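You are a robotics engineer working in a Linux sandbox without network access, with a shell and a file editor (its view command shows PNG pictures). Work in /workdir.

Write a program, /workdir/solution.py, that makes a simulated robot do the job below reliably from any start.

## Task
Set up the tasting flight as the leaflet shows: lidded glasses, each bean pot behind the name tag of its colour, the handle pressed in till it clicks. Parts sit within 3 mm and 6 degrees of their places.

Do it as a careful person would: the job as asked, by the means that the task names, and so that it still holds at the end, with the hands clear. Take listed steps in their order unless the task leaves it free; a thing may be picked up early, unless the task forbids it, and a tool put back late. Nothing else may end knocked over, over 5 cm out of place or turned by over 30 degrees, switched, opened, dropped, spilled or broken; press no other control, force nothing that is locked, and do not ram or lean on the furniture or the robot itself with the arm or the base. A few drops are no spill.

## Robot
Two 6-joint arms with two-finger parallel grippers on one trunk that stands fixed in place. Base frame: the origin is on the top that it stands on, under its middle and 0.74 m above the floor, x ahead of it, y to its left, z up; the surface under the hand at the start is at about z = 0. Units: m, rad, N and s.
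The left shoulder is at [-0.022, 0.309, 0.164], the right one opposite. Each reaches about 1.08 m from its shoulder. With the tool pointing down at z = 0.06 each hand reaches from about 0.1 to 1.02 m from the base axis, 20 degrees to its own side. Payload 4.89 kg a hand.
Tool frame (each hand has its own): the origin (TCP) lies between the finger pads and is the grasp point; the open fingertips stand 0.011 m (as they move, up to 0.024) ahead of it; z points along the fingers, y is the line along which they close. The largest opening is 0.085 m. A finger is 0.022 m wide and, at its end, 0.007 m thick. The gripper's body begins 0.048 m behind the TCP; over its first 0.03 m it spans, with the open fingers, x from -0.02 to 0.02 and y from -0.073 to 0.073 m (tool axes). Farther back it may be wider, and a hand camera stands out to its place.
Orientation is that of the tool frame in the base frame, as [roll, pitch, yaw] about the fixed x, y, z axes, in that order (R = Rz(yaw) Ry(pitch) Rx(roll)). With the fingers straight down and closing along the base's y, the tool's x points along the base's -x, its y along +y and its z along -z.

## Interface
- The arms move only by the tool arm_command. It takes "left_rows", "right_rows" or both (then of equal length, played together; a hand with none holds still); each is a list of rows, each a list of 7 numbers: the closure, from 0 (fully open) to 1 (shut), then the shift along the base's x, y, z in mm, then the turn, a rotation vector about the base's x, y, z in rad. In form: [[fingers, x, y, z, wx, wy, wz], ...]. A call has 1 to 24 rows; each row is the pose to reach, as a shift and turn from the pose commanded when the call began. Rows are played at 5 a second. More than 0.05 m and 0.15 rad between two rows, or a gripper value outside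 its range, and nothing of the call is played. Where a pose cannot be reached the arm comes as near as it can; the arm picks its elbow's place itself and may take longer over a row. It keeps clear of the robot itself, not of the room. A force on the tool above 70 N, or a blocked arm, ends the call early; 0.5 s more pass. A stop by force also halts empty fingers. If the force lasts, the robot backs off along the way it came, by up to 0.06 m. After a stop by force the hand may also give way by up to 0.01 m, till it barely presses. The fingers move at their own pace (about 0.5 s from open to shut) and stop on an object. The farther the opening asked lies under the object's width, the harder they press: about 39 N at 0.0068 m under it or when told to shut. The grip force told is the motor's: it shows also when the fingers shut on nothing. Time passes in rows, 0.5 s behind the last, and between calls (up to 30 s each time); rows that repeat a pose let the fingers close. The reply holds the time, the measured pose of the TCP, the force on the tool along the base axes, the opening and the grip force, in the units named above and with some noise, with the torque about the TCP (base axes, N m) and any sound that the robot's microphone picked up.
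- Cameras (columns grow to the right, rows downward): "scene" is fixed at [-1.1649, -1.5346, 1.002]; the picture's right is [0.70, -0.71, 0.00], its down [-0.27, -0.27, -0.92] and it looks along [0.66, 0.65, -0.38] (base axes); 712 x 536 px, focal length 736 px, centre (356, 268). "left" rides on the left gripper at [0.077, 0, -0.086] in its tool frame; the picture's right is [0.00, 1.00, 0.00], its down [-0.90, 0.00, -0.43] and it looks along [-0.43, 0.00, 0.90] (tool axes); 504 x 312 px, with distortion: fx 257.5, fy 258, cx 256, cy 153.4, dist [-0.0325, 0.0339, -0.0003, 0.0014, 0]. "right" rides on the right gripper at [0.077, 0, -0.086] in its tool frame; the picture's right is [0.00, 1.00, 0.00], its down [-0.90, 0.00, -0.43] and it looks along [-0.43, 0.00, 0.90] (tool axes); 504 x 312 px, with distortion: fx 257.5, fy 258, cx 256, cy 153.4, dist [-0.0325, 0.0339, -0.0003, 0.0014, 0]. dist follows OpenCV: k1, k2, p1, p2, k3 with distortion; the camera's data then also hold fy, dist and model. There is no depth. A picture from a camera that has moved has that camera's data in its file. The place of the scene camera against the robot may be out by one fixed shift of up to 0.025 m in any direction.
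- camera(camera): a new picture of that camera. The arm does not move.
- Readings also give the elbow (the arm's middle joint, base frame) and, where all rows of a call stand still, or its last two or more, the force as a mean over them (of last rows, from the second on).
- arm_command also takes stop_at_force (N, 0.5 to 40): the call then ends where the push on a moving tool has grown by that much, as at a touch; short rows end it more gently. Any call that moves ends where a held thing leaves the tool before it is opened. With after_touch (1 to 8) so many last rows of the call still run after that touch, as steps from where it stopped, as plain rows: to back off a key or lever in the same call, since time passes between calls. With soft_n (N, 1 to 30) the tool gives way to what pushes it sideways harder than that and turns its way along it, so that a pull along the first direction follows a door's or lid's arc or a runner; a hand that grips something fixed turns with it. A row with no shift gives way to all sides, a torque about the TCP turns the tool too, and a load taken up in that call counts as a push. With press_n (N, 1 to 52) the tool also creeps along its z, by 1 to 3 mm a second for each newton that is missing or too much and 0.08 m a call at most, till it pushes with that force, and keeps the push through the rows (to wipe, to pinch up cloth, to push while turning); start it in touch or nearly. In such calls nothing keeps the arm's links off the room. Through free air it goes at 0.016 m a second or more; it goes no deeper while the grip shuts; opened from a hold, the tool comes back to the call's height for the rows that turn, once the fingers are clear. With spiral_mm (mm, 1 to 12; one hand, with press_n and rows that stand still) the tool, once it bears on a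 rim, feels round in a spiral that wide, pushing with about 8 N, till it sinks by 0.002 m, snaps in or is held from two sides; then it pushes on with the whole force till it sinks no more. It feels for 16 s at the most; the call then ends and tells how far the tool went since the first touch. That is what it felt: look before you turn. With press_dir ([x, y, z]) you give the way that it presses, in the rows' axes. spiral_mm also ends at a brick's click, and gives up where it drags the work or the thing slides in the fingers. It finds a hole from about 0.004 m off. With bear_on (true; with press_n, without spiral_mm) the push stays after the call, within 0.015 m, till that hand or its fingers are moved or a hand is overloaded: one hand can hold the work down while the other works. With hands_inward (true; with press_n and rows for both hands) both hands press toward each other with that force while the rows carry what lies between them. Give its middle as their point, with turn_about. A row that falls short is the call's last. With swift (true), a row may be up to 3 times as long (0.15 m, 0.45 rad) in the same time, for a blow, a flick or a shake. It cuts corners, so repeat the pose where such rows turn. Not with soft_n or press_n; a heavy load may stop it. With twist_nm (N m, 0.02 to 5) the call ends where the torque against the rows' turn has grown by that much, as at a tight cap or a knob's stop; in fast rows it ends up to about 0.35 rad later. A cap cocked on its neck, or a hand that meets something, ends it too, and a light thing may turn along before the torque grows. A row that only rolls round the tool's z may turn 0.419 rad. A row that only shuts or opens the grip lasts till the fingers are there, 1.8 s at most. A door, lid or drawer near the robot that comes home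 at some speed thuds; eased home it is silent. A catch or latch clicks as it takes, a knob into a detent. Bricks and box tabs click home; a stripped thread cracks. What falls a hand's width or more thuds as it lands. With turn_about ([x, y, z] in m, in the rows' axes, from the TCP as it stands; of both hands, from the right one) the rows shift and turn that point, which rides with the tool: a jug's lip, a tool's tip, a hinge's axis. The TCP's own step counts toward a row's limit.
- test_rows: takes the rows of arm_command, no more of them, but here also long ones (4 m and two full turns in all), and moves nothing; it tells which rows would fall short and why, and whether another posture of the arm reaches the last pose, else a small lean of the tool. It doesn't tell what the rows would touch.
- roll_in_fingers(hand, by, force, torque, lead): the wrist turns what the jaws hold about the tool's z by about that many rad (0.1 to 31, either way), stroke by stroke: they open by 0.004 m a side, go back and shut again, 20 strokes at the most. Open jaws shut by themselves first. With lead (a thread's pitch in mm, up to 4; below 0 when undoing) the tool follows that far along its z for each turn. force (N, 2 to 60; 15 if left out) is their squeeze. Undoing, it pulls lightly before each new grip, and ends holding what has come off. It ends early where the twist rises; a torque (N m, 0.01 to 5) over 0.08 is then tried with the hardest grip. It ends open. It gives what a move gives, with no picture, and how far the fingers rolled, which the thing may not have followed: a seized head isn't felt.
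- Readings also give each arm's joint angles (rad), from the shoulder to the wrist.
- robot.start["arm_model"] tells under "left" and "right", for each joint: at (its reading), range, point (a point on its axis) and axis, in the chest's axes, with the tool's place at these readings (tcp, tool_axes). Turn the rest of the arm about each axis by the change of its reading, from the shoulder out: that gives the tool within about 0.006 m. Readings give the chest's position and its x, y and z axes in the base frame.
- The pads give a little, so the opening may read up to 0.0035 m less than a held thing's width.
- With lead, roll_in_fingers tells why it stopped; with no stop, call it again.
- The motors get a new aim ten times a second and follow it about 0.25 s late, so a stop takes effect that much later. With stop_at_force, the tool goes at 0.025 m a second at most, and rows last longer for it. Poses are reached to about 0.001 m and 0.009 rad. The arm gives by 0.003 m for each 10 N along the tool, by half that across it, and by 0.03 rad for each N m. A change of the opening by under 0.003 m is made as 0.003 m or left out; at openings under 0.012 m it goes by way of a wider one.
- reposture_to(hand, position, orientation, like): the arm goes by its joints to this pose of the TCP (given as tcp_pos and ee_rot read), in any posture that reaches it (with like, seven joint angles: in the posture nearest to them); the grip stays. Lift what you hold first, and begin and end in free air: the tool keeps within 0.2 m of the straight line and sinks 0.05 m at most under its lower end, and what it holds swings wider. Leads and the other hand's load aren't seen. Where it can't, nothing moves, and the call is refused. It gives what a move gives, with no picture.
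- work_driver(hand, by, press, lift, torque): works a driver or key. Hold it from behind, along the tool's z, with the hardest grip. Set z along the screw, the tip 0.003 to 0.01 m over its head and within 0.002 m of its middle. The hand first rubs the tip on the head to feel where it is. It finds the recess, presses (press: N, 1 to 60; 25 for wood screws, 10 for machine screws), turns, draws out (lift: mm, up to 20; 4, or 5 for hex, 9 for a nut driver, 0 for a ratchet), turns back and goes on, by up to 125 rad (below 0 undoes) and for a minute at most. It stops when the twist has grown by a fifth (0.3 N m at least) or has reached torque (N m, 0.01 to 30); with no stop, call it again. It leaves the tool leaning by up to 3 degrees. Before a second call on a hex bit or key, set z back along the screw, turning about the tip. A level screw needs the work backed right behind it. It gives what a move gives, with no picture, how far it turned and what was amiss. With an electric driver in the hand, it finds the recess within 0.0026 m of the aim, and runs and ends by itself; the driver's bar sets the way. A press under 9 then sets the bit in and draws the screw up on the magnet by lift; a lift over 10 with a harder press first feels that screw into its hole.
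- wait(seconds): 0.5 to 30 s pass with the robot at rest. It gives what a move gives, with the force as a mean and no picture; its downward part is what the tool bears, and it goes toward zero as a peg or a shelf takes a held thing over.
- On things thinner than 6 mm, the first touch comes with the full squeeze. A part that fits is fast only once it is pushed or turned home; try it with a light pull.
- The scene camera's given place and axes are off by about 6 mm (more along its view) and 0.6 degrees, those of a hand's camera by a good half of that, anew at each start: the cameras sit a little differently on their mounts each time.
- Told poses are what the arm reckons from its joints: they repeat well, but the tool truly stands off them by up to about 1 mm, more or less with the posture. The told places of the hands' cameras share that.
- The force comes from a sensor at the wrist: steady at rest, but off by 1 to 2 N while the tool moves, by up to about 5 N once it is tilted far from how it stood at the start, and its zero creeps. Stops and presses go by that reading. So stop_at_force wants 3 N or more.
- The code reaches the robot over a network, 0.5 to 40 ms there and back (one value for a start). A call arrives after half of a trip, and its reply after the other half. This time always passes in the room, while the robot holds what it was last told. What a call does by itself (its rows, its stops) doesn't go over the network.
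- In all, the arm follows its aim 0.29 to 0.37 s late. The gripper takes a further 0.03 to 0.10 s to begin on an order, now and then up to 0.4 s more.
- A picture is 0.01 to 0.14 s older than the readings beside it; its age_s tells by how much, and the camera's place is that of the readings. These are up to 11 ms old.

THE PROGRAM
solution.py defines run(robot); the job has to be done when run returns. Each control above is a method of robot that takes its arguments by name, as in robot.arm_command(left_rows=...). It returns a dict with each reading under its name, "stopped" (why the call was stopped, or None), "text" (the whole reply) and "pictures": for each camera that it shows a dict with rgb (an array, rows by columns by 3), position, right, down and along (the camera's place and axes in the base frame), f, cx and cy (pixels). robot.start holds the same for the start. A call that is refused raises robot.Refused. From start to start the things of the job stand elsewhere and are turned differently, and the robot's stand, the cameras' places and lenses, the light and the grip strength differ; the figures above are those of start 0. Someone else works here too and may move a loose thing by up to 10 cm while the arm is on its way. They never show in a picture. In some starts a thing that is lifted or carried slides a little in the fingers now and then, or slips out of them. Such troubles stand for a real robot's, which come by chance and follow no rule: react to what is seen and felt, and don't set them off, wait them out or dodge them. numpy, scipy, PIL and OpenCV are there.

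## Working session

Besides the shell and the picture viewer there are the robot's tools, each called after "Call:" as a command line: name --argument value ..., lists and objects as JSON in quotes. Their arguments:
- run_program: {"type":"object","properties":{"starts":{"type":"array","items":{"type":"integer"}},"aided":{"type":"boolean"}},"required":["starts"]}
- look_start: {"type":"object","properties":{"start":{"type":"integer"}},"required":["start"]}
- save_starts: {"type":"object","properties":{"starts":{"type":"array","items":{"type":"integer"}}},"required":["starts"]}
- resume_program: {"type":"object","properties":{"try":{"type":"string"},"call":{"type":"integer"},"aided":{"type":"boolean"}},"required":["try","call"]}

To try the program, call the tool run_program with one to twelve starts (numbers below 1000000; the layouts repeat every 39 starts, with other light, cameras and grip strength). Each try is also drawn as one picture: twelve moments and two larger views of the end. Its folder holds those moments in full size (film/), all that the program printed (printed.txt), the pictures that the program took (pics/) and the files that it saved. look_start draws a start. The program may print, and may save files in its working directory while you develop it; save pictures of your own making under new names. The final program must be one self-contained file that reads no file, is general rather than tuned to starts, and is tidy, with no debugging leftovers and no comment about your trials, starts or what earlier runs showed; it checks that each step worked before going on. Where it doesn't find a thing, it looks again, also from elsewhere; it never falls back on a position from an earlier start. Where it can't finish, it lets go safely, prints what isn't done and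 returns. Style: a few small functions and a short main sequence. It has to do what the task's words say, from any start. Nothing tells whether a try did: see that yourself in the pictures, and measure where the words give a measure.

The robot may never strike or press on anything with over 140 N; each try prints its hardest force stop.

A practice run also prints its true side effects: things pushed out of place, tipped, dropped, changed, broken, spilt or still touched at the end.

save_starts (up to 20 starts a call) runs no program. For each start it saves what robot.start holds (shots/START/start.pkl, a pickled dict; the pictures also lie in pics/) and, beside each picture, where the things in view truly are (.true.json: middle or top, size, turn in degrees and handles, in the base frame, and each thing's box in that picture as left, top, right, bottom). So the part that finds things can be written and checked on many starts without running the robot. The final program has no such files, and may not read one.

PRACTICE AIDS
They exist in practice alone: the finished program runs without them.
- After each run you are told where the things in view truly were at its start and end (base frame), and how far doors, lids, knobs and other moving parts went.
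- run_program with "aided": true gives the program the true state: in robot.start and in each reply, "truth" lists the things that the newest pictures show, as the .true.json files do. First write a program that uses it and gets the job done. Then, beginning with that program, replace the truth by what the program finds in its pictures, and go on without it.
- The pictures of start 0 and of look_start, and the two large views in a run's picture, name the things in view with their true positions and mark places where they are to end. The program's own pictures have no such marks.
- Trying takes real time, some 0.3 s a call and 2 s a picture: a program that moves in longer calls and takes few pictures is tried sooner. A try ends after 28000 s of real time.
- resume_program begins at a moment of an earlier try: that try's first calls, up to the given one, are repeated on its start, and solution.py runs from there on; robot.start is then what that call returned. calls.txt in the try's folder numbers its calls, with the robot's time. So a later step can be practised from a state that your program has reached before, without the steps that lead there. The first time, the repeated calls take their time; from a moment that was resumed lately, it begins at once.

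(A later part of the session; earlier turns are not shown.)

Call:
run_program --starts '[0,13,16,28]'

```text
start 0: the program ran to its end; ended at 366 s after 199 calls; force stops 0; side effects: none; picture: runs/008_start0/film.png
truly, at the start (base frame, m): flight board middle [0.265, -0.008, 0.011], turned -85.0 degrees; tasting glass middle [0.051, 0.136, 0.03], turned -73.0 degrees; aroma lid middle [0.323, 0.249, 0.014], turned -71.0 degrees; red bean pot middle [0.314, -0.233, 0.016], turned 20.0 degrees; red name tag middle [0.397, -0.296, 0.023], turned -79.0 degrees; tasting glass middle [0.118, 0.209, 0.03], turned -98.0 degrees; aroma lid middle [0.211, 0.334, 0.014], turned -63.0 degrees; orange bean pot middle [0.159, -0.183, 0.016], turned -51.0 degrees; orange name tag middle [0.452, -0.286, 0.023], turned -79.0 degrees; tasting glass middle [0.123, 0.287, 0.03], turned -64.0 degrees; aroma lid middle [0.384, 0.299, 0.014], turned -79.0 degrees; purple bean pot middle [0.342, -0.353, 0.016], turned 13.0 degrees; purple name tag middle [0.385, -0.233, 0.023], turned -79.0 degrees; tasting glass middle [0.239, 0.232, 0.03], turned -67.0 degrees; aroma lid middle [0.352, 0.407, 0.014], turned -84.0 degrees; green bean pot middle [0.132, -0.251, 0.016], turned 64.0 degrees
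truly, at the end (base frame, m): flight board middle [0.265, -0.008, 0.011], turned -85.0 degrees; tasting glass middle [0.298, 0.031, 0.042], turned -38.0 degrees; aroma lid middle [0.298, 0.03, 0.079], turned 129.0 degrees; tasting glass middle [0.31, -0.109, 0.042], turned -108.0 degrees; aroma lid middle [0.211, 0.334, 0.014], turned -63.0 degrees; orange bean pot middle [0.159, -0.183, 0.016], turned -51.0 degrees; tasting glass middle [0.304, -0.04, 0.042], turned -89.0 degrees; aroma lid middle [0.318, 0.284, 0.014], turned -78.0 degrees; tasting glass middle [0.292, 0.1, 0.042], turned -137.0 degrees; aroma lid middle [0.291, 0.101, 0.079], turned -140.0 degrees; green bean pot middle [0.132, -0.251, 0.016], turned 64.0 degrees; carry handle middle [0.396, 0.042, 0.085], turned -79.0 degrees; leaflet middle [0.554, 0.354, 0.133], turned -89.0 degrees
6 [ 0.3113 -0.0578] -0.001096
[239 p29] load 0.7828 [  1.2627  -0.1431 -44.3984   0.0657]
[239 p29] load 0.6976 [-0.2521  0.0436 -0.0824  0.1161]
[245 p29] settled [ 0.2299 -0.6857 -0.1436] [0.0021 0.     0.0046] [ 0.3098 -0.1088  0.0557 -1.7443  0.    ]
[248 p29] down stopped in row 10 (right hand): the force on the tool changed by as much as was asked; the commanded pose now lies on the row's line, as far along as the tool got [-0.0701  0.5143  0.0564] [0.5, 0.2, 0.6]
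[251 p30] board 0.6835 [-0.2442 -0.027 ] 0.0004106
[251 p30] check 0.7244 [-0.0415 -0.1581]
[272 p31] hover lid 0.9714 [ 0.2339 -0.176 ] -1.043e-08 [ 0.3514  0.4077  0.038  -2.618   0.    ]
[284 p31] shut 0.0156 [-0.0825 -0.4575  0.3351] [0.0021 0.0035 0.009 ]
[291 p32] board 0.8325 [0.6472 0.5202] 0.0007269
[292 p33] board 0.8355 [ 0.0542 -0.1028] 4.751e-05
[292 p33] load 0.9567 [ 0.0498 -1.2705 11.1375  0.2508]
[292 p33] load 0.906 [-0.177  -0.0106  0.0154  0.2604]
[298 p33] settled [ 0.3885 -0.1024  0.6106] [ 0.001  -0.0016 -0.0021] [0.2913 0.0999 0.1033 2.7064 0.    ]
[301 p33] down stopped in row 9 (left hand): the force on the tool changed by as much as was asked; the commanded pose now lies on the row's line, as far along as the tool got [-0.5115  0.0976  0.1106] [-0.2, 0.3, 0.3]
[304 p34] board 0.8535 [ 0.0554 -0.1281] 0.0003344
[304 p34] check 0.9552 [-0.1441  0.4165]
[310 p35] hover lid 0.9816 [0.0258 0.2127] -6.714e-10 [ 0.3233  0.2515  0.0393 -1.8326  0.15  ]
[321 p35] shut 0.016 [ 0.2792 -0.0414 -0.034 ] [0.0077 0.0016 0.0011]
[331 p36] board 0.6272 [-0.2917 -0.2673] -0.0013
[333 p37] board 0.5699 [0.4264 0.0854] 0.0005962
[333 p37] load 0.8286 [  2.3398  -0.9668 -37.1424   0.4257]
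[333 p37] load 0.8112 [ 0.9256 -0.0052  0.005   0.4601]
[338 p37] settled [ 0.0416 -0.2174 -1.0566] [ 0.0025 -0.0053 -0.0074] [0.2984 0.0281 0.1043 1.6603 0.15  ]
[341 p37] down stopped in row 8 (left hand): the force on the tool changed by as much as was asked; the commanded pose now lies on the row's line, as far along as the tool got [ 0.0416 -0.1174  0.3434] [-0.3, 0.0, 1.1]
[345 p38] board 0.7061 [-0.3979  0.0208] -0.001316
[345 p38] check 0.9402 [ 0.0163 -0.5742]
[350 p39] hover lid 0.975 [ 0.5594 -0.2103] -9.827e-10 [0.3834 0.2994 0.038  2.618  0.    ]
[362 p39] shut 0.016 [-0.232   0.1158 -0.2649] [-0.0046 -0.0008  0.003 ]
TROUBLE lid the left hand did not arrive (stopped in row 7 (left hand): the held thing left the tool; the commanded pose is now the measured one)
real 522 cpu 27 sim 365.6

start 13: the program ran to its end; ended at 791 s after 433 calls; force stops 0; side effects: none; picture: runs/008_start13/film.png
truly, at the start (base frame, m): flight board middle [0.261, -0.106, 0.011], turned 68.0 degrees; tasting glass middle [0.155, 0.133, 0.03], turned -116.0 degrees; aroma lid middle [0.36, 0.141, 0.014], turned -71.0 degrees; red bean pot middle [0.334, -0.364, 0.016], turned -144.0 degrees; red name tag middle [0.399, -0.434, 0.023], turned -88.0 degrees; aroma lid middle [0.35, 0.263, 0.014], turned -71.0 degrees; orange bean pot middle [0.155, -0.358, 0.016], turned -26.0 degrees; orange name tag middle [0.454, -0.432, 0.023], turned -88.0 degrees; aroma lid middle [0.507, 0.075, 0.014], turned -70.0 degrees; purple bean pot middle [0.325, -0.443, 0.016], turned 108.0 degrees; purple name tag middle [0.396, -0.37, 0.023], turned -88.0 degrees; tasting glass middle [0.238, 0.274, 0.03], turned -96.0 degrees; aroma lid middle [0.457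, 0.283, 0.014], turned -60.0 degrees; green bean pot middle [0.203, -0.478, 0.016], turned 45.0 degrees; green name tag middle [0.452, -0.368, 0.023], turned -88.0 degrees; carry handle middle [0.447, -0.1, 0.085], turned -88.0 degrees
truly, at the end (base frame, m): flight board middle [0.26, -0.109, 0.011], turned 69.0 degrees; tasting glass middle [0.239, -0.063, 0.042], turned -153.0 degrees; aroma lid middle [0.305, 0.139, 0.014], turned -72.0 degrees; red bean pot middle [0.237, -0.213, 0.029], turned -145.0 degrees; red name tag middle [0.272, -0.226, 0.03], turned 68.0 degrees; tasting glass middle [0.214, -0.128, 0.042], turned -101.0 degrees; aroma lid middle [0.265, 0.003, 0.079], turned -122.0 degrees; orange bean pot middle [0.155, -0.358, 0.016], turned -26.0 degrees; orange name tag middle [0.297, -0.162, 0.03], turned 69.0 degrees; tasting glass middle [0.188, -0.193, 0.042], turned 167.0 degrees; aroma lid middle [0.24, -0.063, 0.079], turned -106.0 degrees; purple bean pot middle [0.289, -0.082, 0.029], turned 102.0 degrees; purple name tag middle [0.323, -0.096, 0.03], turned 69.0 degrees; tasting glass middle [0.265, 0.003, 0.042], turned -116.0 degrees; aroma lid middle [0.188, -0.194, 0.079], turned -126.0 degrees; green bean pot middle [0.314, -0.017, 0.029], turned 33.0 degrees
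ard 0.4092 [0.332  0.0256] 0.002259
[739 p70] load 0.449 [-0.1894  6.6105 27.2647 -0.2624]
[739 p70] load 0.4107 [ 3.0313  0.004   0.0208 -0.4594]
[744 p70] settled [ 1.0765 -0.1946 -0.5041] [ 0.006   0.0015 -0.0004] [ 0.3488 -0.0308  0.0559  1.1957  0.    ]
[747 p70] down None [-0.5235 -0.1946 -0.3041] [0.3, 0.1, 2.6]
[751 p71] board 0.4459 [-0.2037  0.4841] -0.001833
[751 p71] check 0.922 [-3.4637 -3.0958]
[756 p72] hover handle 0.6187 [ 1.3731 -0.8016] 0.01096 [ 0.4469 -0.0994  0.1633  1.6145  0.    ]
[766 p72] shut 0.022 [-0.1776 -0.5074  0.3197] [ 0.0003 -0.0056 -0.0004]
[775 p73] board 0.7082 [-1.3217 -3.5673] -0.00239
[777 p74] board 0.6212 [-0.0878  0.0196] 0.0007523
[777 p74] load 0.3504 [ -1.2021   5.7452 -29.8296   0.5408]
[777 p74] load 0.3059 [ 0.6293  0.0048 -0.0637  0.527 ]
[782 p74] settled [ 0.444   0.4368 -0.4   ] [-0.0041  0.0033 -0.0023] [ 0.2276 -0.0922  0.1636 -1.9441  0.    ]
[784 p74] down stopped in row 6 (right hand): the force on the tool changed by as much as was asked; the commanded pose now lies on the row's line, as far along as the tool got [ 0.244  -0.2632 16.5   ] [0.7, -1.1, -0.7]
[788 p74] spiral stopped in row 3 (right hand): it sank and bears again, or is held from two sides; the commanded pose is now the measured one [-1.556  -6.1632  8.6   ] [0.4, 0.4, 1.5]
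[788 p74] time: 787.7
left_tcp_pos: [-0.1092, 0.9749, 0.3301]
left_ee_rot: [3.136, -0.003, -1.04]
left_ft_force: [0.2, -0.1, 0.3]
left_mean force: [0.32, -0.31, 0.54]
left_wrist_torque: [0.01, 0.01, -0.02]
left_grip_width: 0.052
left_grip_force: 0.0
left_joint angles: [-2.098, 0.175, 0.0, 1.422, 1.593, 1.576, 0.003]
left_elbow: [0.029, 0.4871, 0.583]
right_tcp_pos: [0.2247, -0.1019, 0.1722]
right_ee_rot: [3.14, 0.0, -1.972]
right_ft_force: [0.4, 0.4, 1.5]
right_mean force: [-1.6, -4.88, 9.42]
right_wrist_torque: [0.19, 0.06, -0.02]
right_grip_width: 0.0216
right_grip_force: 41.7
right_joint angles: [0.709, -0.305, 0.0, 2.283, 1.977, 1.569, -0.461]
right_elbow: [-0.0417, -0.498, 0.569]
right joints allow a turn about the tool's z of: [3.491, -2.443]
the right tool went since the first touch: [-0.0019, -0.0057, -0.0079]
chest position: [0.0001, -0.0001, 0.1639]
chest axes: [[1.0, 0.0, 0.0], [0.0, 1.0, 0.0], [0.0, 0.0, 1.0]]
stopped in row 3 (right hand): it sank and bears again, or is held from two sides; the commanded pose is now the measured one
[791 p75] board 0.8964 [-0.2307 -0.2693] -2.389e-05
[791 p75] check 0.6793 [-3.83   -3.3041]
real 1153 cpu 33 sim 791.4

start 16: the program ran to its end; ended at 167 s after 79 calls; force stops 0; side effects: tf glass0 is still touched; picture: runs/008_start16/film.png
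truly, at the start (base frame, m): flight board middle [0.315, 0.138, 0.011], turned -95.0 degrees; tasting glass middle [0.272, 0.407, 0.03], turned -133.0 degrees; aroma lid middle [0.446, 0.358, 0.014], turned -86.0 degrees; red bean pot middle [0.272, -0.1, 0.016], turned -122.0 degrees; red name tag middle [0.326, -0.197, 0.023], turned -100.0 degrees; tasting glass middle [0.17, 0.478, 0.03], turned -135.0 degrees; aroma lid middle [0.41, 0.522, 0.014], turned -125.0 degrees; orange bean pot middle [0.101, 0.035, 0.016], turned -18.0 degrees; orange name tag middle [0.381, -0.207, 0.023], turned -100.0 degrees; tasting glass middle [0.363, 0.374, 0.03], turned -116.0 degrees; aroma lid middle [0.542, 0.355, 0.014], turned -87.0 degrees; purple bean pot middle [0.264, -0.179, 0.016], turned 2.0 degrees; purple name tag middle [0.338, -0.134, 0.023], turned -100.0 degrees; tasting glass middle [0.312, 0.508, 0.03], turned -89.0 degrees; aroma lid middle [0.482, 0.455, 0.014], turned -81.0 degrees; green bean pot middle [0.159, -0.085, 0.016], turned 59.0 degrees
truly, at the end (base frame, m): flight board middle [0.315, 0.137, 0.011], turned -95.0 degrees; tasting glass middle [0.346, 0.102, 0.046], turned -178.0 degrees; aroma lid middle [0.446, 0.358, 0.014], turned -86.0 degrees; red bean pot middle [0.272, -0.1, 0.016], turned -122.0 degrees; tasting glass middle [0.17, 0.478, 0.03], turned -135.0 degrees; aroma lid middle [0.41, 0.522, 0.014], turned -125.0 degrees; orange bean pot middle [0.101, 0.035, 0.016], turned -18.0 degrees; tasting glass middle [0.36, 0.239, 0.042], turned 122.0 degrees; aroma lid middle [0.542, 0.355, 0.014], turned -87.0 degrees; tasting glass middle [0.312, 0.508, 0.03], turned -89.0 degrees; aroma lid middle [0.482, 0.455, 0.014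], turned -81.0 degrees; green bean pot middle [0.159, -0.085, 0.016], turned 59.0 degrees; carry handle middle [0.447, 0.119, 0.085], turned -100.0 degrees
[99 p15] hover glass 0.8414 [-0.7289  0.1241] -5.464e-09 [ 0.3632  0.3741  0.0436 -1.0472  0.    ]
[111 p15] shut 0.0474 [0.2941 0.3415 0.2167] [-0.0011  0.0058  0.0012]
[117 p16] board 0.9104 [0.2498 0.1414] 0.0001707
[119 p17] board 0.5331 [0.1134 0.4785] -0.0003546
[119 p17] load 0.8665 [-0.4697  0.2039 -9.38    0.5618]
[119 p17] load 0.8393 [-0.6378  0.0817 -0.126   0.5385]
[124 p17] settled [ 0.6622 -0.064   0.3182] [-0.0002  0.0049 -0.0003] [0.3595 0.2392 0.0558 3.0605 0.    ]
[127 p17] down stopped in row 11 (left hand): the force on the tool changed by as much as was asked; the commanded pose now lies on the row's line, as far along as the tool got [ 0.1622 -0.164   3.0182] [0.0, -0.1, 1.2]
[136 p17] spiral stopped in row 3 (left hand): it sank and bears again, or is held from two sides; the commanded pose is now the measured one [ 1.6622 -0.864  -0.1818] [-0.4, -0.1, 1.6]
[140 p18] board 0.765 [-0.0856 -0.5495] -0.00211
[140 p18] check 0.8811 [ 0.8826 -0.1626]
[143 p19] hover glass 0.9618 [ 0.5471 -0.0451] 5.462e-09 [0.1776 0.4785 0.046  3.1416 0.6   ]
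TROUBLE glass the left hand did not arrive (it fell short)
[148 p20] hover glass 0.8964 [0.1394 0.5747] -9.904e-09 [ 0.2745  0.4071  0.045  -3.1416  0.15  ]
[159 p20] shut 0.0474 [ 0.001  -0.0787 -0.4847] [-0.0016 -0.002   0.0018]
[165 p21] board 0.7978 [ 0.2341 -0.2711] -0.000804
TROUBLE glass the left hand did not arrive (it fell short)
real 263 cpu 24 sim 167.1

start 28: the program ran to its end; ended at 780 s after 443 calls; force stops 0; side effects: none; picture: runs/008_start28/film.png
truly, at the start (base frame, m): flight board middle [0.294, -0.033, 0.011], turned -77.0 degrees; tasting glass middle [0.212, 0.192, 0.03], turned -83.0 degrees; aroma lid middle [0.384, 0.235, 0.014], turned 110.0 degrees; red bean pot middle [0.392, -0.255, 0.016], turned -76.0 degrees; red name tag middle [0.481, -0.354, 0.023], turned -80.0 degrees; tasting glass middle [0.16, 0.306, 0.03], turned -59.0 degrees; aroma lid middle [0.382, 0.321, 0.014], turned -77.0 degrees; orange bean pot middle [0.273, -0.298, 0.016], turned -51.0 degrees; orange name tag middle [0.536, -0.344, 0.023], turned -80.0 degrees; tasting glass middle [0.291, 0.212, 0.03], turned -113.0 degrees; aroma lid middle [0.506, 0.18, 0.014], turned -66.0 degrees; purple bean pot middle [0.288, -0.396, 0.016], turned -4.0 degrees; purple name tag middle [0.47, -0.291, 0.023], turned -80.0 degrees; tasting glass middle [0.3, 0.298, 0.03], turned -77.0 degrees; aroma lid middle [0.485, 0.307, 0.014], turned -95.0 degrees; green bean pot middle [0.353, -0.328, 0.016], turned -87.0 degrees
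truly, at the end (base frame, m): flight board middle [0.294, -0.033, 0.011], turned -77.0 degrees; tasting glass middle [0.321, 0.009, 0.042], turned -100.0 degrees; aroma lid middle [0.336, -0.059, 0.079], turned 48.0 degrees; red bean pot middle [0.253, 0.066, 0.029], turned -34.0 degrees; red name tag middle [0.216, 0.058, 0.03], turned -77.0 degrees; tasting glass middle [0.337, -0.059, 0.042], turned -76.0 degrees; aroma lid middle [0.321, 0.009, 0.079], turned -169.0 degrees; orange bean pot middle [0.269, -0.003, 0.029], turned 23.0 degrees; orange name tag middle [0.232, -0.011, 0.03], turned -77.0 degrees; tasting glass middle [0.305, 0.078, 0.042], turned 170.0 degrees; aroma lid middle [0.352, -0.127, 0.079], turned -112.0 degrees; purple bean pot middle [0.284, -0.071, 0.029], turned 174.0 degrees; purple name tag middle [0.249, -0.08, 0.03], turned -77.0 degrees; tasting glass middle [0.352, -0.127, 0.042], turned -138.0 degrees; aroma lid middle [0.305, 0.077, 0.079], turned -127.0 degrees; green bean pot middle [0.3, -0.139, 0.029], turned -43.0 degrees
ommanded pose now lies on the row's line, as far along as the tool got [ 0.1388  0.1486 11.7956] [-0.2, -0.2, 0.1]
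[740 p77] spiral stopped in row 3 (right hand): it sank and bears again, or is held from two sides; the commanded pose is now the measured one [ 0.0388 -3.8514 -0.3044] [-0.8, -0.4, 0.5]
[744 p78] board 0.5798 [0.2658 0.1433] -0.0009463
[744 p78] check 0.9804 [-0.2887 -0.4792]
[746 p79] hover handle 0.6834 [-0.6807  0.1945] 0.00104 [ 0.4839 -0.0165  0.1633 -1.3913  0.    ]
[758 p79] shut 0.0216 [-0.5977  0.4892  0.0197] [-0.0006  0.0035  0.0013]
[762 p80] board 0.4587 [ 0.3518 -2.6801] 0.00256
[764 p81] board 0.2806 [-8.3246 47.8049] -0.02153
[764 p81] load 0.309 [ -0.3615   3.2462 -46.1064   0.3289]
[764 p81] load 0.2144 [-0.0195  0.0196 -0.1177  0.2837]
[769 p81] settled [-0.1382  0.2578  0.3   ] [0.002  0.0001 0.001 ] [ 0.3287 -0.0247  0.1633 -1.3476  0.    ]
[771 p81] down stopped in row 6 (right hand): the force on the tool changed by as much as was asked; the commanded pose now lies on the row's line, as far along as the tool got [-0.2382  0.3578 17.7   ] [-0.2, -0.2, 0.4]
[777 p81] spiral stopped in row 3 (right hand): it sank and bears again, or is held from two sides; the commanded pose is now the measured one [-0.5382  3.0578 -0.4   ] [0.5, 1.6, -4.0]
[777 p81] time: 776.7
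left_tcp_pos: [-0.1086, 0.9751, 0.3297]
left_ee_rot: [3.136, 0.001, -1.045]
left_ft_force: [-0.6, 0.3, -0.2]
left_mean force: [-0.53, 0.31, -0.12]
left_wrist_torque: [-0.05, -0.11, -0.01]
left_grip_width: 0.044
left_grip_force: 0.3
left_joint angles: [-2.096, 0.171, 0.0, 1.428, 1.6, 1.576, -0.002]
left_elbow: [0.0299, 0.486, 0.5829]
right_tcp_pos: [0.3285, -0.0242, 0.1629]
right_ee_rot: [-3.138, -0.016, -1.347]
right_ft_force: [0.5, 1.6, -4.0]
right_mean force: [0.17, -0.45, 6.79]
right_wrist_torque: [-0.02, -0.16, -0.06]
right_grip_width: 0.0216
right_grip_force: 41.2
right_joint angles: [0.698, 0.035, 0.0, 2.023, 2.054, 1.585, -1.094]
right_elbow: [0.0671, -0.4051, 0.589]
right joints allow a turn about the tool's z of: [4.014, -1.92]
the right tool went since the first touch: [0.0001, 0.0032, -0.0182]
chest position: [0.0002, -0.0001, 0.1638]
chest axes: [[1.0, 0.0001, 0.0], [-0.0001, 1.0, 0.0], [0.0, 0.0, 1.0]]
heard: snap
stopped in row 3 (right hand): it sank and bears again, or is held from two sides; the commanded pose is now the measured one
[780 p82] board 0.4127 [0.2243 3.4236] -0.01477
[780 p82] check 0.7649 [-1.1527  0.0725]
real 1166 cpu 33 sim 780.1
```

```bash
cd /workdir && ls && ls src runs && wc -l src/* && cat build.sh && cat src/a_geo.py src/b_parts.py src/c_body.py
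```

```text
A.pkl
build.sh
devlib.py
ds.py
dv.py
fake.py
geo.py
lay.py
mont.py
pics
reach.py
runs
shots
solution.py
src
start0
t1.py
t10.py
t2.py
t3.py
t4.py
t5.py
t6.py
t7.py
t8.py
t9.py
tab.py
v
runs:
002_start1
004_start1
005_start0
006_start1
007_start0
007_start13
007_start16
007_start21
007_start22
007_start25
007_start28
007_start3
007_start33
007_start38
008_start0
008_start13
008_start16
008_start28

src:
a_geo.py
b_parts.py
c_body.py
d_see.py
e_move.py
f_job.py
z_dev.py
   60 src/a_geo.py
   78 src/b_parts.py
  101 src/c_body.py
  158 src/d_see.py
  164 src/e_move.py
  214 src/f_job.py
   27 src/z_dev.py
  802 total
#!/bin/bash
cd /workdir; cat src/[a-y]_*.py > solution.py; [ "$1" = final ] || cat src/z_dev.py >> solution.py; python3 -c "import solution"
"""Sets up the tasting flight: glasses, lids, bean pots, name tags and handle, in the leaflet's order."""
import itertools
from dataclasses import dataclass, replace
from functools import cached_property

import cv2
import numpy as np
from numpy import pi
from numpy.linalg import inv, norm
from scipy.spatial import ConvexHull
from scipy.spatial.transform import Rotation

# ---------------------------------------------------------------- geometry


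def frame(position=(0, 0, 0), turn=(0, 0, 0)):
    """A 4x4 transform from a position and a rotation vector."""
    pose = np.eye(4)
    pose[:3, :3], pose[:3, 3] = Rotation.from_rotvec(turn).as_matrix(), position
    return pose


def flat(x, y, z=0.0, yaw=0.0):
    return frame((x, y, z), (0, 0, yaw))


def apply(pose, points):
    return np.asarray(points) @ pose[:3, :3].T + pose[:3, 3]


def raised(pose, height):
    return flat(0, 0, height) @ pose


def turn_between(first, second):
    """The rotation vector, in the base's axes, that turns the first pose into the second."""
    return Rotation.from_matrix(second[:3, :3] @ first[:3, :3].T).as_rotvec()


def yaw_of(pose):
    return np.arctan2(pose[1, 0], pose[0, 0])


def wrap(angle):
    return (angle + pi) % (2 * pi) - pi


def cylinder(diameter, low, high, x=0.0, y=0.0):
    angles = np.linspace(0, 2 * pi, 48, endpoint=False)
    return np.array([(x + diameter / 2 * np.cos(a), y + diameter / 2 * np.sin(a), z)
                     for z in {low, high} for a in angles])


def box(length, width, low, high, x=0.0, y=0.0):
    return np.array(list(itertools.product((x - length / 2, x + length / 2),
                                           (y - width / 2, y + width / 2), {low, high})))


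def rod(diameter, left, right, z):
    return cylinder(diameter, left, right)[:, ::-1] + (0, 0, z)


# ---------------------------------------------------------------- the kit (m; origins at the foot's middle)

COLOURS = ("red", "orange", "purple", "green")  # the leaflet's order, left to right from the board's front
COLUMNS = (-0.105, -0.035, 0.035, 0.105)
BOARD_TOP, LEG = 0.022, 0.163

# How a surface differs from the table's wood: RGB weights, and how strictly the hue has to agree.
TINTS = {"dark": ((-0.6, -0.6, -0.6), 0), "clear": ((-0.71, 0, 0.71), 0), "white": ((-0.63, -0.13, 0.76), 1),
         "brass": ((0.6, 0.17, -0.77), 0), "red": ((0.81, -0.5, -0.31), 1.5), "orange": ((0.7, 0.02, -0.72), 1.5),
         "purple": ((-0.32, -0.49, 0.81), 2), "green": ((-0.75, 0.66, 0.09), 1)}


@dataclass(eq=False)
class Kind:
    name: str
    size: tuple  # length, width and height
    pieces: list  # convex point sets whose outlines show in a picture
    contrast: tuple  # least and most tint that it shows
    seen_at: float  # the height at which it is looked for from above
    headings: tuple = (0,)  # the yaws that it is looked for in, in degrees; one for a round thing
    hollows: tuple = ()  # pieces that lack the tint
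    rest: float = 0  # the height of its foot where it waits
    grip: tuple = None  # its width between the fingers, their opening before, and the height of their tips
    seat: tuple = None  # y on the board, height of the foot when seated, and how deep it goes in

    def outlines(self):
        return [(piece, 1) for piece in self.pieces] + [(piece, -1) for piece in self.hollows]

    @property
    def round(self):
        return len(self.headings) == 1

    @cached_property
    def solid(self):
        """The corners of a convex body that holds the thing."""
        length, width, height = self.size
        if self.name == "leaflet":
            return self.pieces[0]
        return cylinder(length, 0, height)[::3] if self.round else box(length, width, 0, height)

    @cached_property
    def faces(self):
        return np.unique(ConvexHull(self.solid).equations.round(5), axis=0)


RECESSES = ([cylinder(0.0488, BOARD_TOP, BOARD_TOP, x, 0.036) for x in COLUMNS]
            + [cylinder(0.0327, BOARD_TOP, BOARD_TOP, x, -0.018) for x in COLUMNS]
            + [box(0.0448, 0.0048, BOARD_TOP, BOARD_TOP, x, -0.054) for x in COLUMNS]
            + [cylinder(0.0084, BOARD_TOP, BOARD_TOP, x, 0.036) for x in (-LEG, LEG)])
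BOARD = Kind("board", (0.36, 0.14, BOARD_TOP), RECESSES + [box(0.36, 0.14, 0, BOARD_TOP)], (0.2, 2), BOARD_TOP,
             range(0, 360, 4))
LEAFLET = Kind("leaflet", (0.42, 0.193, 0.265), [np.vstack([box(0.42, 0.193, 0, 0), box(0.42, 0, 0.265, 0.265, 0, 0.038)])],
               (0.12, 2), 0, range(-140, -40, 3))
GLASS = Kind("glass", (0.048, 0.048, 0.06), [cylinder(0.0485, 0.001, 0.06)], (0.04, 0.25), 0.005,
             grip=(0.048, 0.072, 0.022), seat=(0.036, 0.012, 0.01))
LID = Kind("lid", (0.051, 0.051, 0.027), [cylinder(0.051, 0.007, 0.011)], (0.15, 2), 0.01,
           grip=(0.016, 0.04, 0.0135), seat=(0.036, 0.065, 0.007))
POT = Kind("pot", (0.032, 0.032, 0.032), [cylinder(0.032, 0, 0.032)], (0.06, 2), 0.032,
           hollows=[cylinder(0.025, 0.0305, 0.0305)], grip=(0.032, 0.052, 0.015), seat=(-0.018, 0.013, 0.009))
TAG = Kind("tag", (0.044, 0.004, 0.04), [box(0.044, 0.004, 0.011, 0.04)], (0.08, 2), 0.033, range(-180, 0, 10),
           rest=0.003, grip=(0.004, 0.02, 0.021), seat=(-0.054, 0.01, 0.012))
HANDLE = Kind("handle", (0.335, 0.022, 0.162),
              [rod(0.022, -0.05, 0.05, 0.151), rod(0.008, -0.14, -0.05, 0.151), rod(0.008, 0.05, 0.14, 0.151),
               cylinder(0.008, 0.02, 0.13, -LEG), cylinder(0.008, 0.02, 0.13, LEG)], (0.08, 2), 0.155, range(-180, 0, 3),
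              rest=0.004, grip=(0.022, 0.05, 0.135), seat=(0.036, 0.004, 0.018))


@dataclass(eq=False)
class Part:
    kind: Kind
    tint: str
    pose: np.ndarray = None
    column: float = None  # x of its seat, once it sits on the board

    def __str__(self):
        return f"{self.tint} {self.kind.name}" if self.tint in COLOURS else self.kind.name


# ---------------------------------------------------------------- the robot's body
# A stance is [x, y, z, yaw, tilt] of the TCP: fingers down, tilted about the line along which they close.

SIDES = {"left": 1, "right": -1}
WRIST, OFFSET, SHOULDER_Z, UPPER_ARM, FOREARM = 0.2421, 0.134, 0.164, 0.425, 0.392


def tool_axes(stances):
    """The tool's x, y and z axes for each stance."""
    yaw, tilt = np.asarray(stances, float)[..., 3:4], np.asarray(stances, float)[..., 4:5]
    ahead = np.concatenate([np.cos(yaw), np.sin(yaw), 0 * yaw], -1)
    up = np.array([0, 0, 1.0])
    return np.cos(tilt) * ahead + np.sin(tilt) * up, np.cross(ahead, up), np.sin(tilt) * ahead - np.cos(tilt) * up


def tool_frame(stance):
    pose = frame(stance[:3])
    pose[:3, :3] = np.column_stack(tool_axes(stance))
    return pose


def stance_of(pose):
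    return np.array([*pose[:3, 3], np.arctan2(pose[0, 1], -pose[1, 1]), np.arctan2(pose[2, 0], -pose[2, 2])])


def base_of(side):
    return np.array([0.06, 0.42 * side, SHOULDER_Z])


def to_polar(side, stances):
    """Stances as the wrist's radius, the arm's heading, height, the hand's twist and tilt."""
    stances = np.asarray(stances, float)
    x, y, _ = (stances[..., :3] - WRIST * tool_axes(stances)[2] - base_of(side)).T
    radius = np.maximum(np.hypot(x, y), OFFSET)
    heading = np.arctan2(y, x) + side * np.arcsin(OFFSET / radius)
    return np.stack([radius, heading, stances[..., 2], wrap(stances[..., 3] - pi - heading), stances[..., 4]], -1)


def from_polar(side, polar):
    radius, heading, z, twist, tilt = np.asarray(polar, float).T
    bearing, yaw = heading - side * np.arcsin(OFFSET / radius), heading + twist + pi
    x = base_of(side)[0] + radius * np.cos(bearing) + WRIST * np.sin(tilt) * np.cos(yaw)
    y = base_of(side)[1] + radius * np.sin(bearing) + WRIST * np.sin(tilt) * np.sin(yaw)
    return np.stack([x, y, z, yaw, tilt], -1)


def fingertip(width):
    """How far the fingertips stand ahead of the TCP at an opening."""
    return np.sqrt(0.057 ** 2 - (width / 2 - 0.006) ** 2) - 0.0325


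def hand_balls(width):
    """Balls [x, y, z, radius] that fill the hand, in the tool frame; the last two are the camera."""
    half, tip = width / 2, fingertip(width)
    finger = [(x, half + 0.004, tip - back, 0.0055) for x in (-0.006, 0.006) for back in (0.0045, 0.013, 0.022)]
    finger += [(0, half + 0.007, tip - 0.032, 0.012), (0, half + 0.016, tip - 0.052, 0.019),
               (0, half / 2 + 0.036, -0.066, 0.021)]
    return np.array(finger + [(x, -y, z, r) for x, y, z, r in finger]
                    + [(0, 0, -back, 0.045) for back in (0.1, 0.14, 0.19, 0.24, 0.28)]
                    + [(0.052, 0, -0.11, 0.015), (0.082, 0, -0.098, 0.023)])


def arm_balls(side, stances):
    """Balls along the upper arm, and along the forearm and wrist, for each stance."""
    stances = np.atleast_2d(stances)
    heading, along = to_polar(side, stances)[:, 1:2], tool_axes(stances)[2]
    ahead = np.hstack([np.cos(heading), np.sin(heading), 0 * heading])
    inward = side * np.cross(ahead, [0, 0, 1])
    link = side * np.cross(inward, along)
    wrist = stances[:, :3] - WRIST * along
    knee = wrist - 0.1 * link / np.linalg.norm(link, axis=1, keepdims=True)
    shoulder = base_of(side) + OFFSET * inward
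    out, up = np.sum((knee - shoulder) * ahead, 1, keepdims=True), knee[:, 2:] - SHOULDER_Z
    span = np.hypot(out, up)
    lift = np.arctan2(up, out) + np.arccos(np.clip((UPPER_ARM ** 2 + span ** 2 - FOREARM ** 2) / (2 * UPPER_ARM * span), -1, 1))
    elbow = shoulder + UPPER_ARM * (np.cos(lift) * ahead + np.sin(lift) * [0, 0, 1])

    def chain(start, end, count, radius):
        centres = np.linspace(start, end, count, axis=1)
        return np.concatenate([centres, np.full((len(stances), count, 1), radius)], 2)

    upper = np.hstack([chain(shoulder, shoulder + 0.02 * inward, 2, 0.065), chain(shoulder, elbow, 9, 0.06)])
    fore = np.hstack([chain(elbow - 0.127 * inward, knee - 0.127 * inward, 7, 0.055),
                      chain(knee - 0.127 * inward, knee, 3, 0.05)])
    return upper, fore, span[:, 0]


def placed_balls(balls, stances):
    """Balls of the tool frame, carried to each stance."""
    stances = np.atleast_2d(stances)
    centres = stances[:, None, :3] + balls[:, :3] @ np.stack(tool_axes(stances), 1)
    return np.concatenate([centres, np.broadcast_to(balls[:, 3:], centres.shape[:2] + (1,))], 2)


BASES = np.array([(0.06, 0.42 * side, z, 0.075) for side in (1, -1) for z in (0.02, 0.07, 0.12, 0.17)])
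MAST = np.array([(0, 0, 0.02, 0.052), (0, 0, 0.07, 0.036)]
                + [(x, y, 0.117, 0.014) for x in np.arange(-0.1, 0.07, 0.02) for y in (-0.012, 0.012)]
                + [(-0.2 * t, 0, 0.125 + 0.7 * t, 0.021) for t in np.linspace(0, 1, 24)])
TRUNK = np.vstack([BASES, MAST])
```

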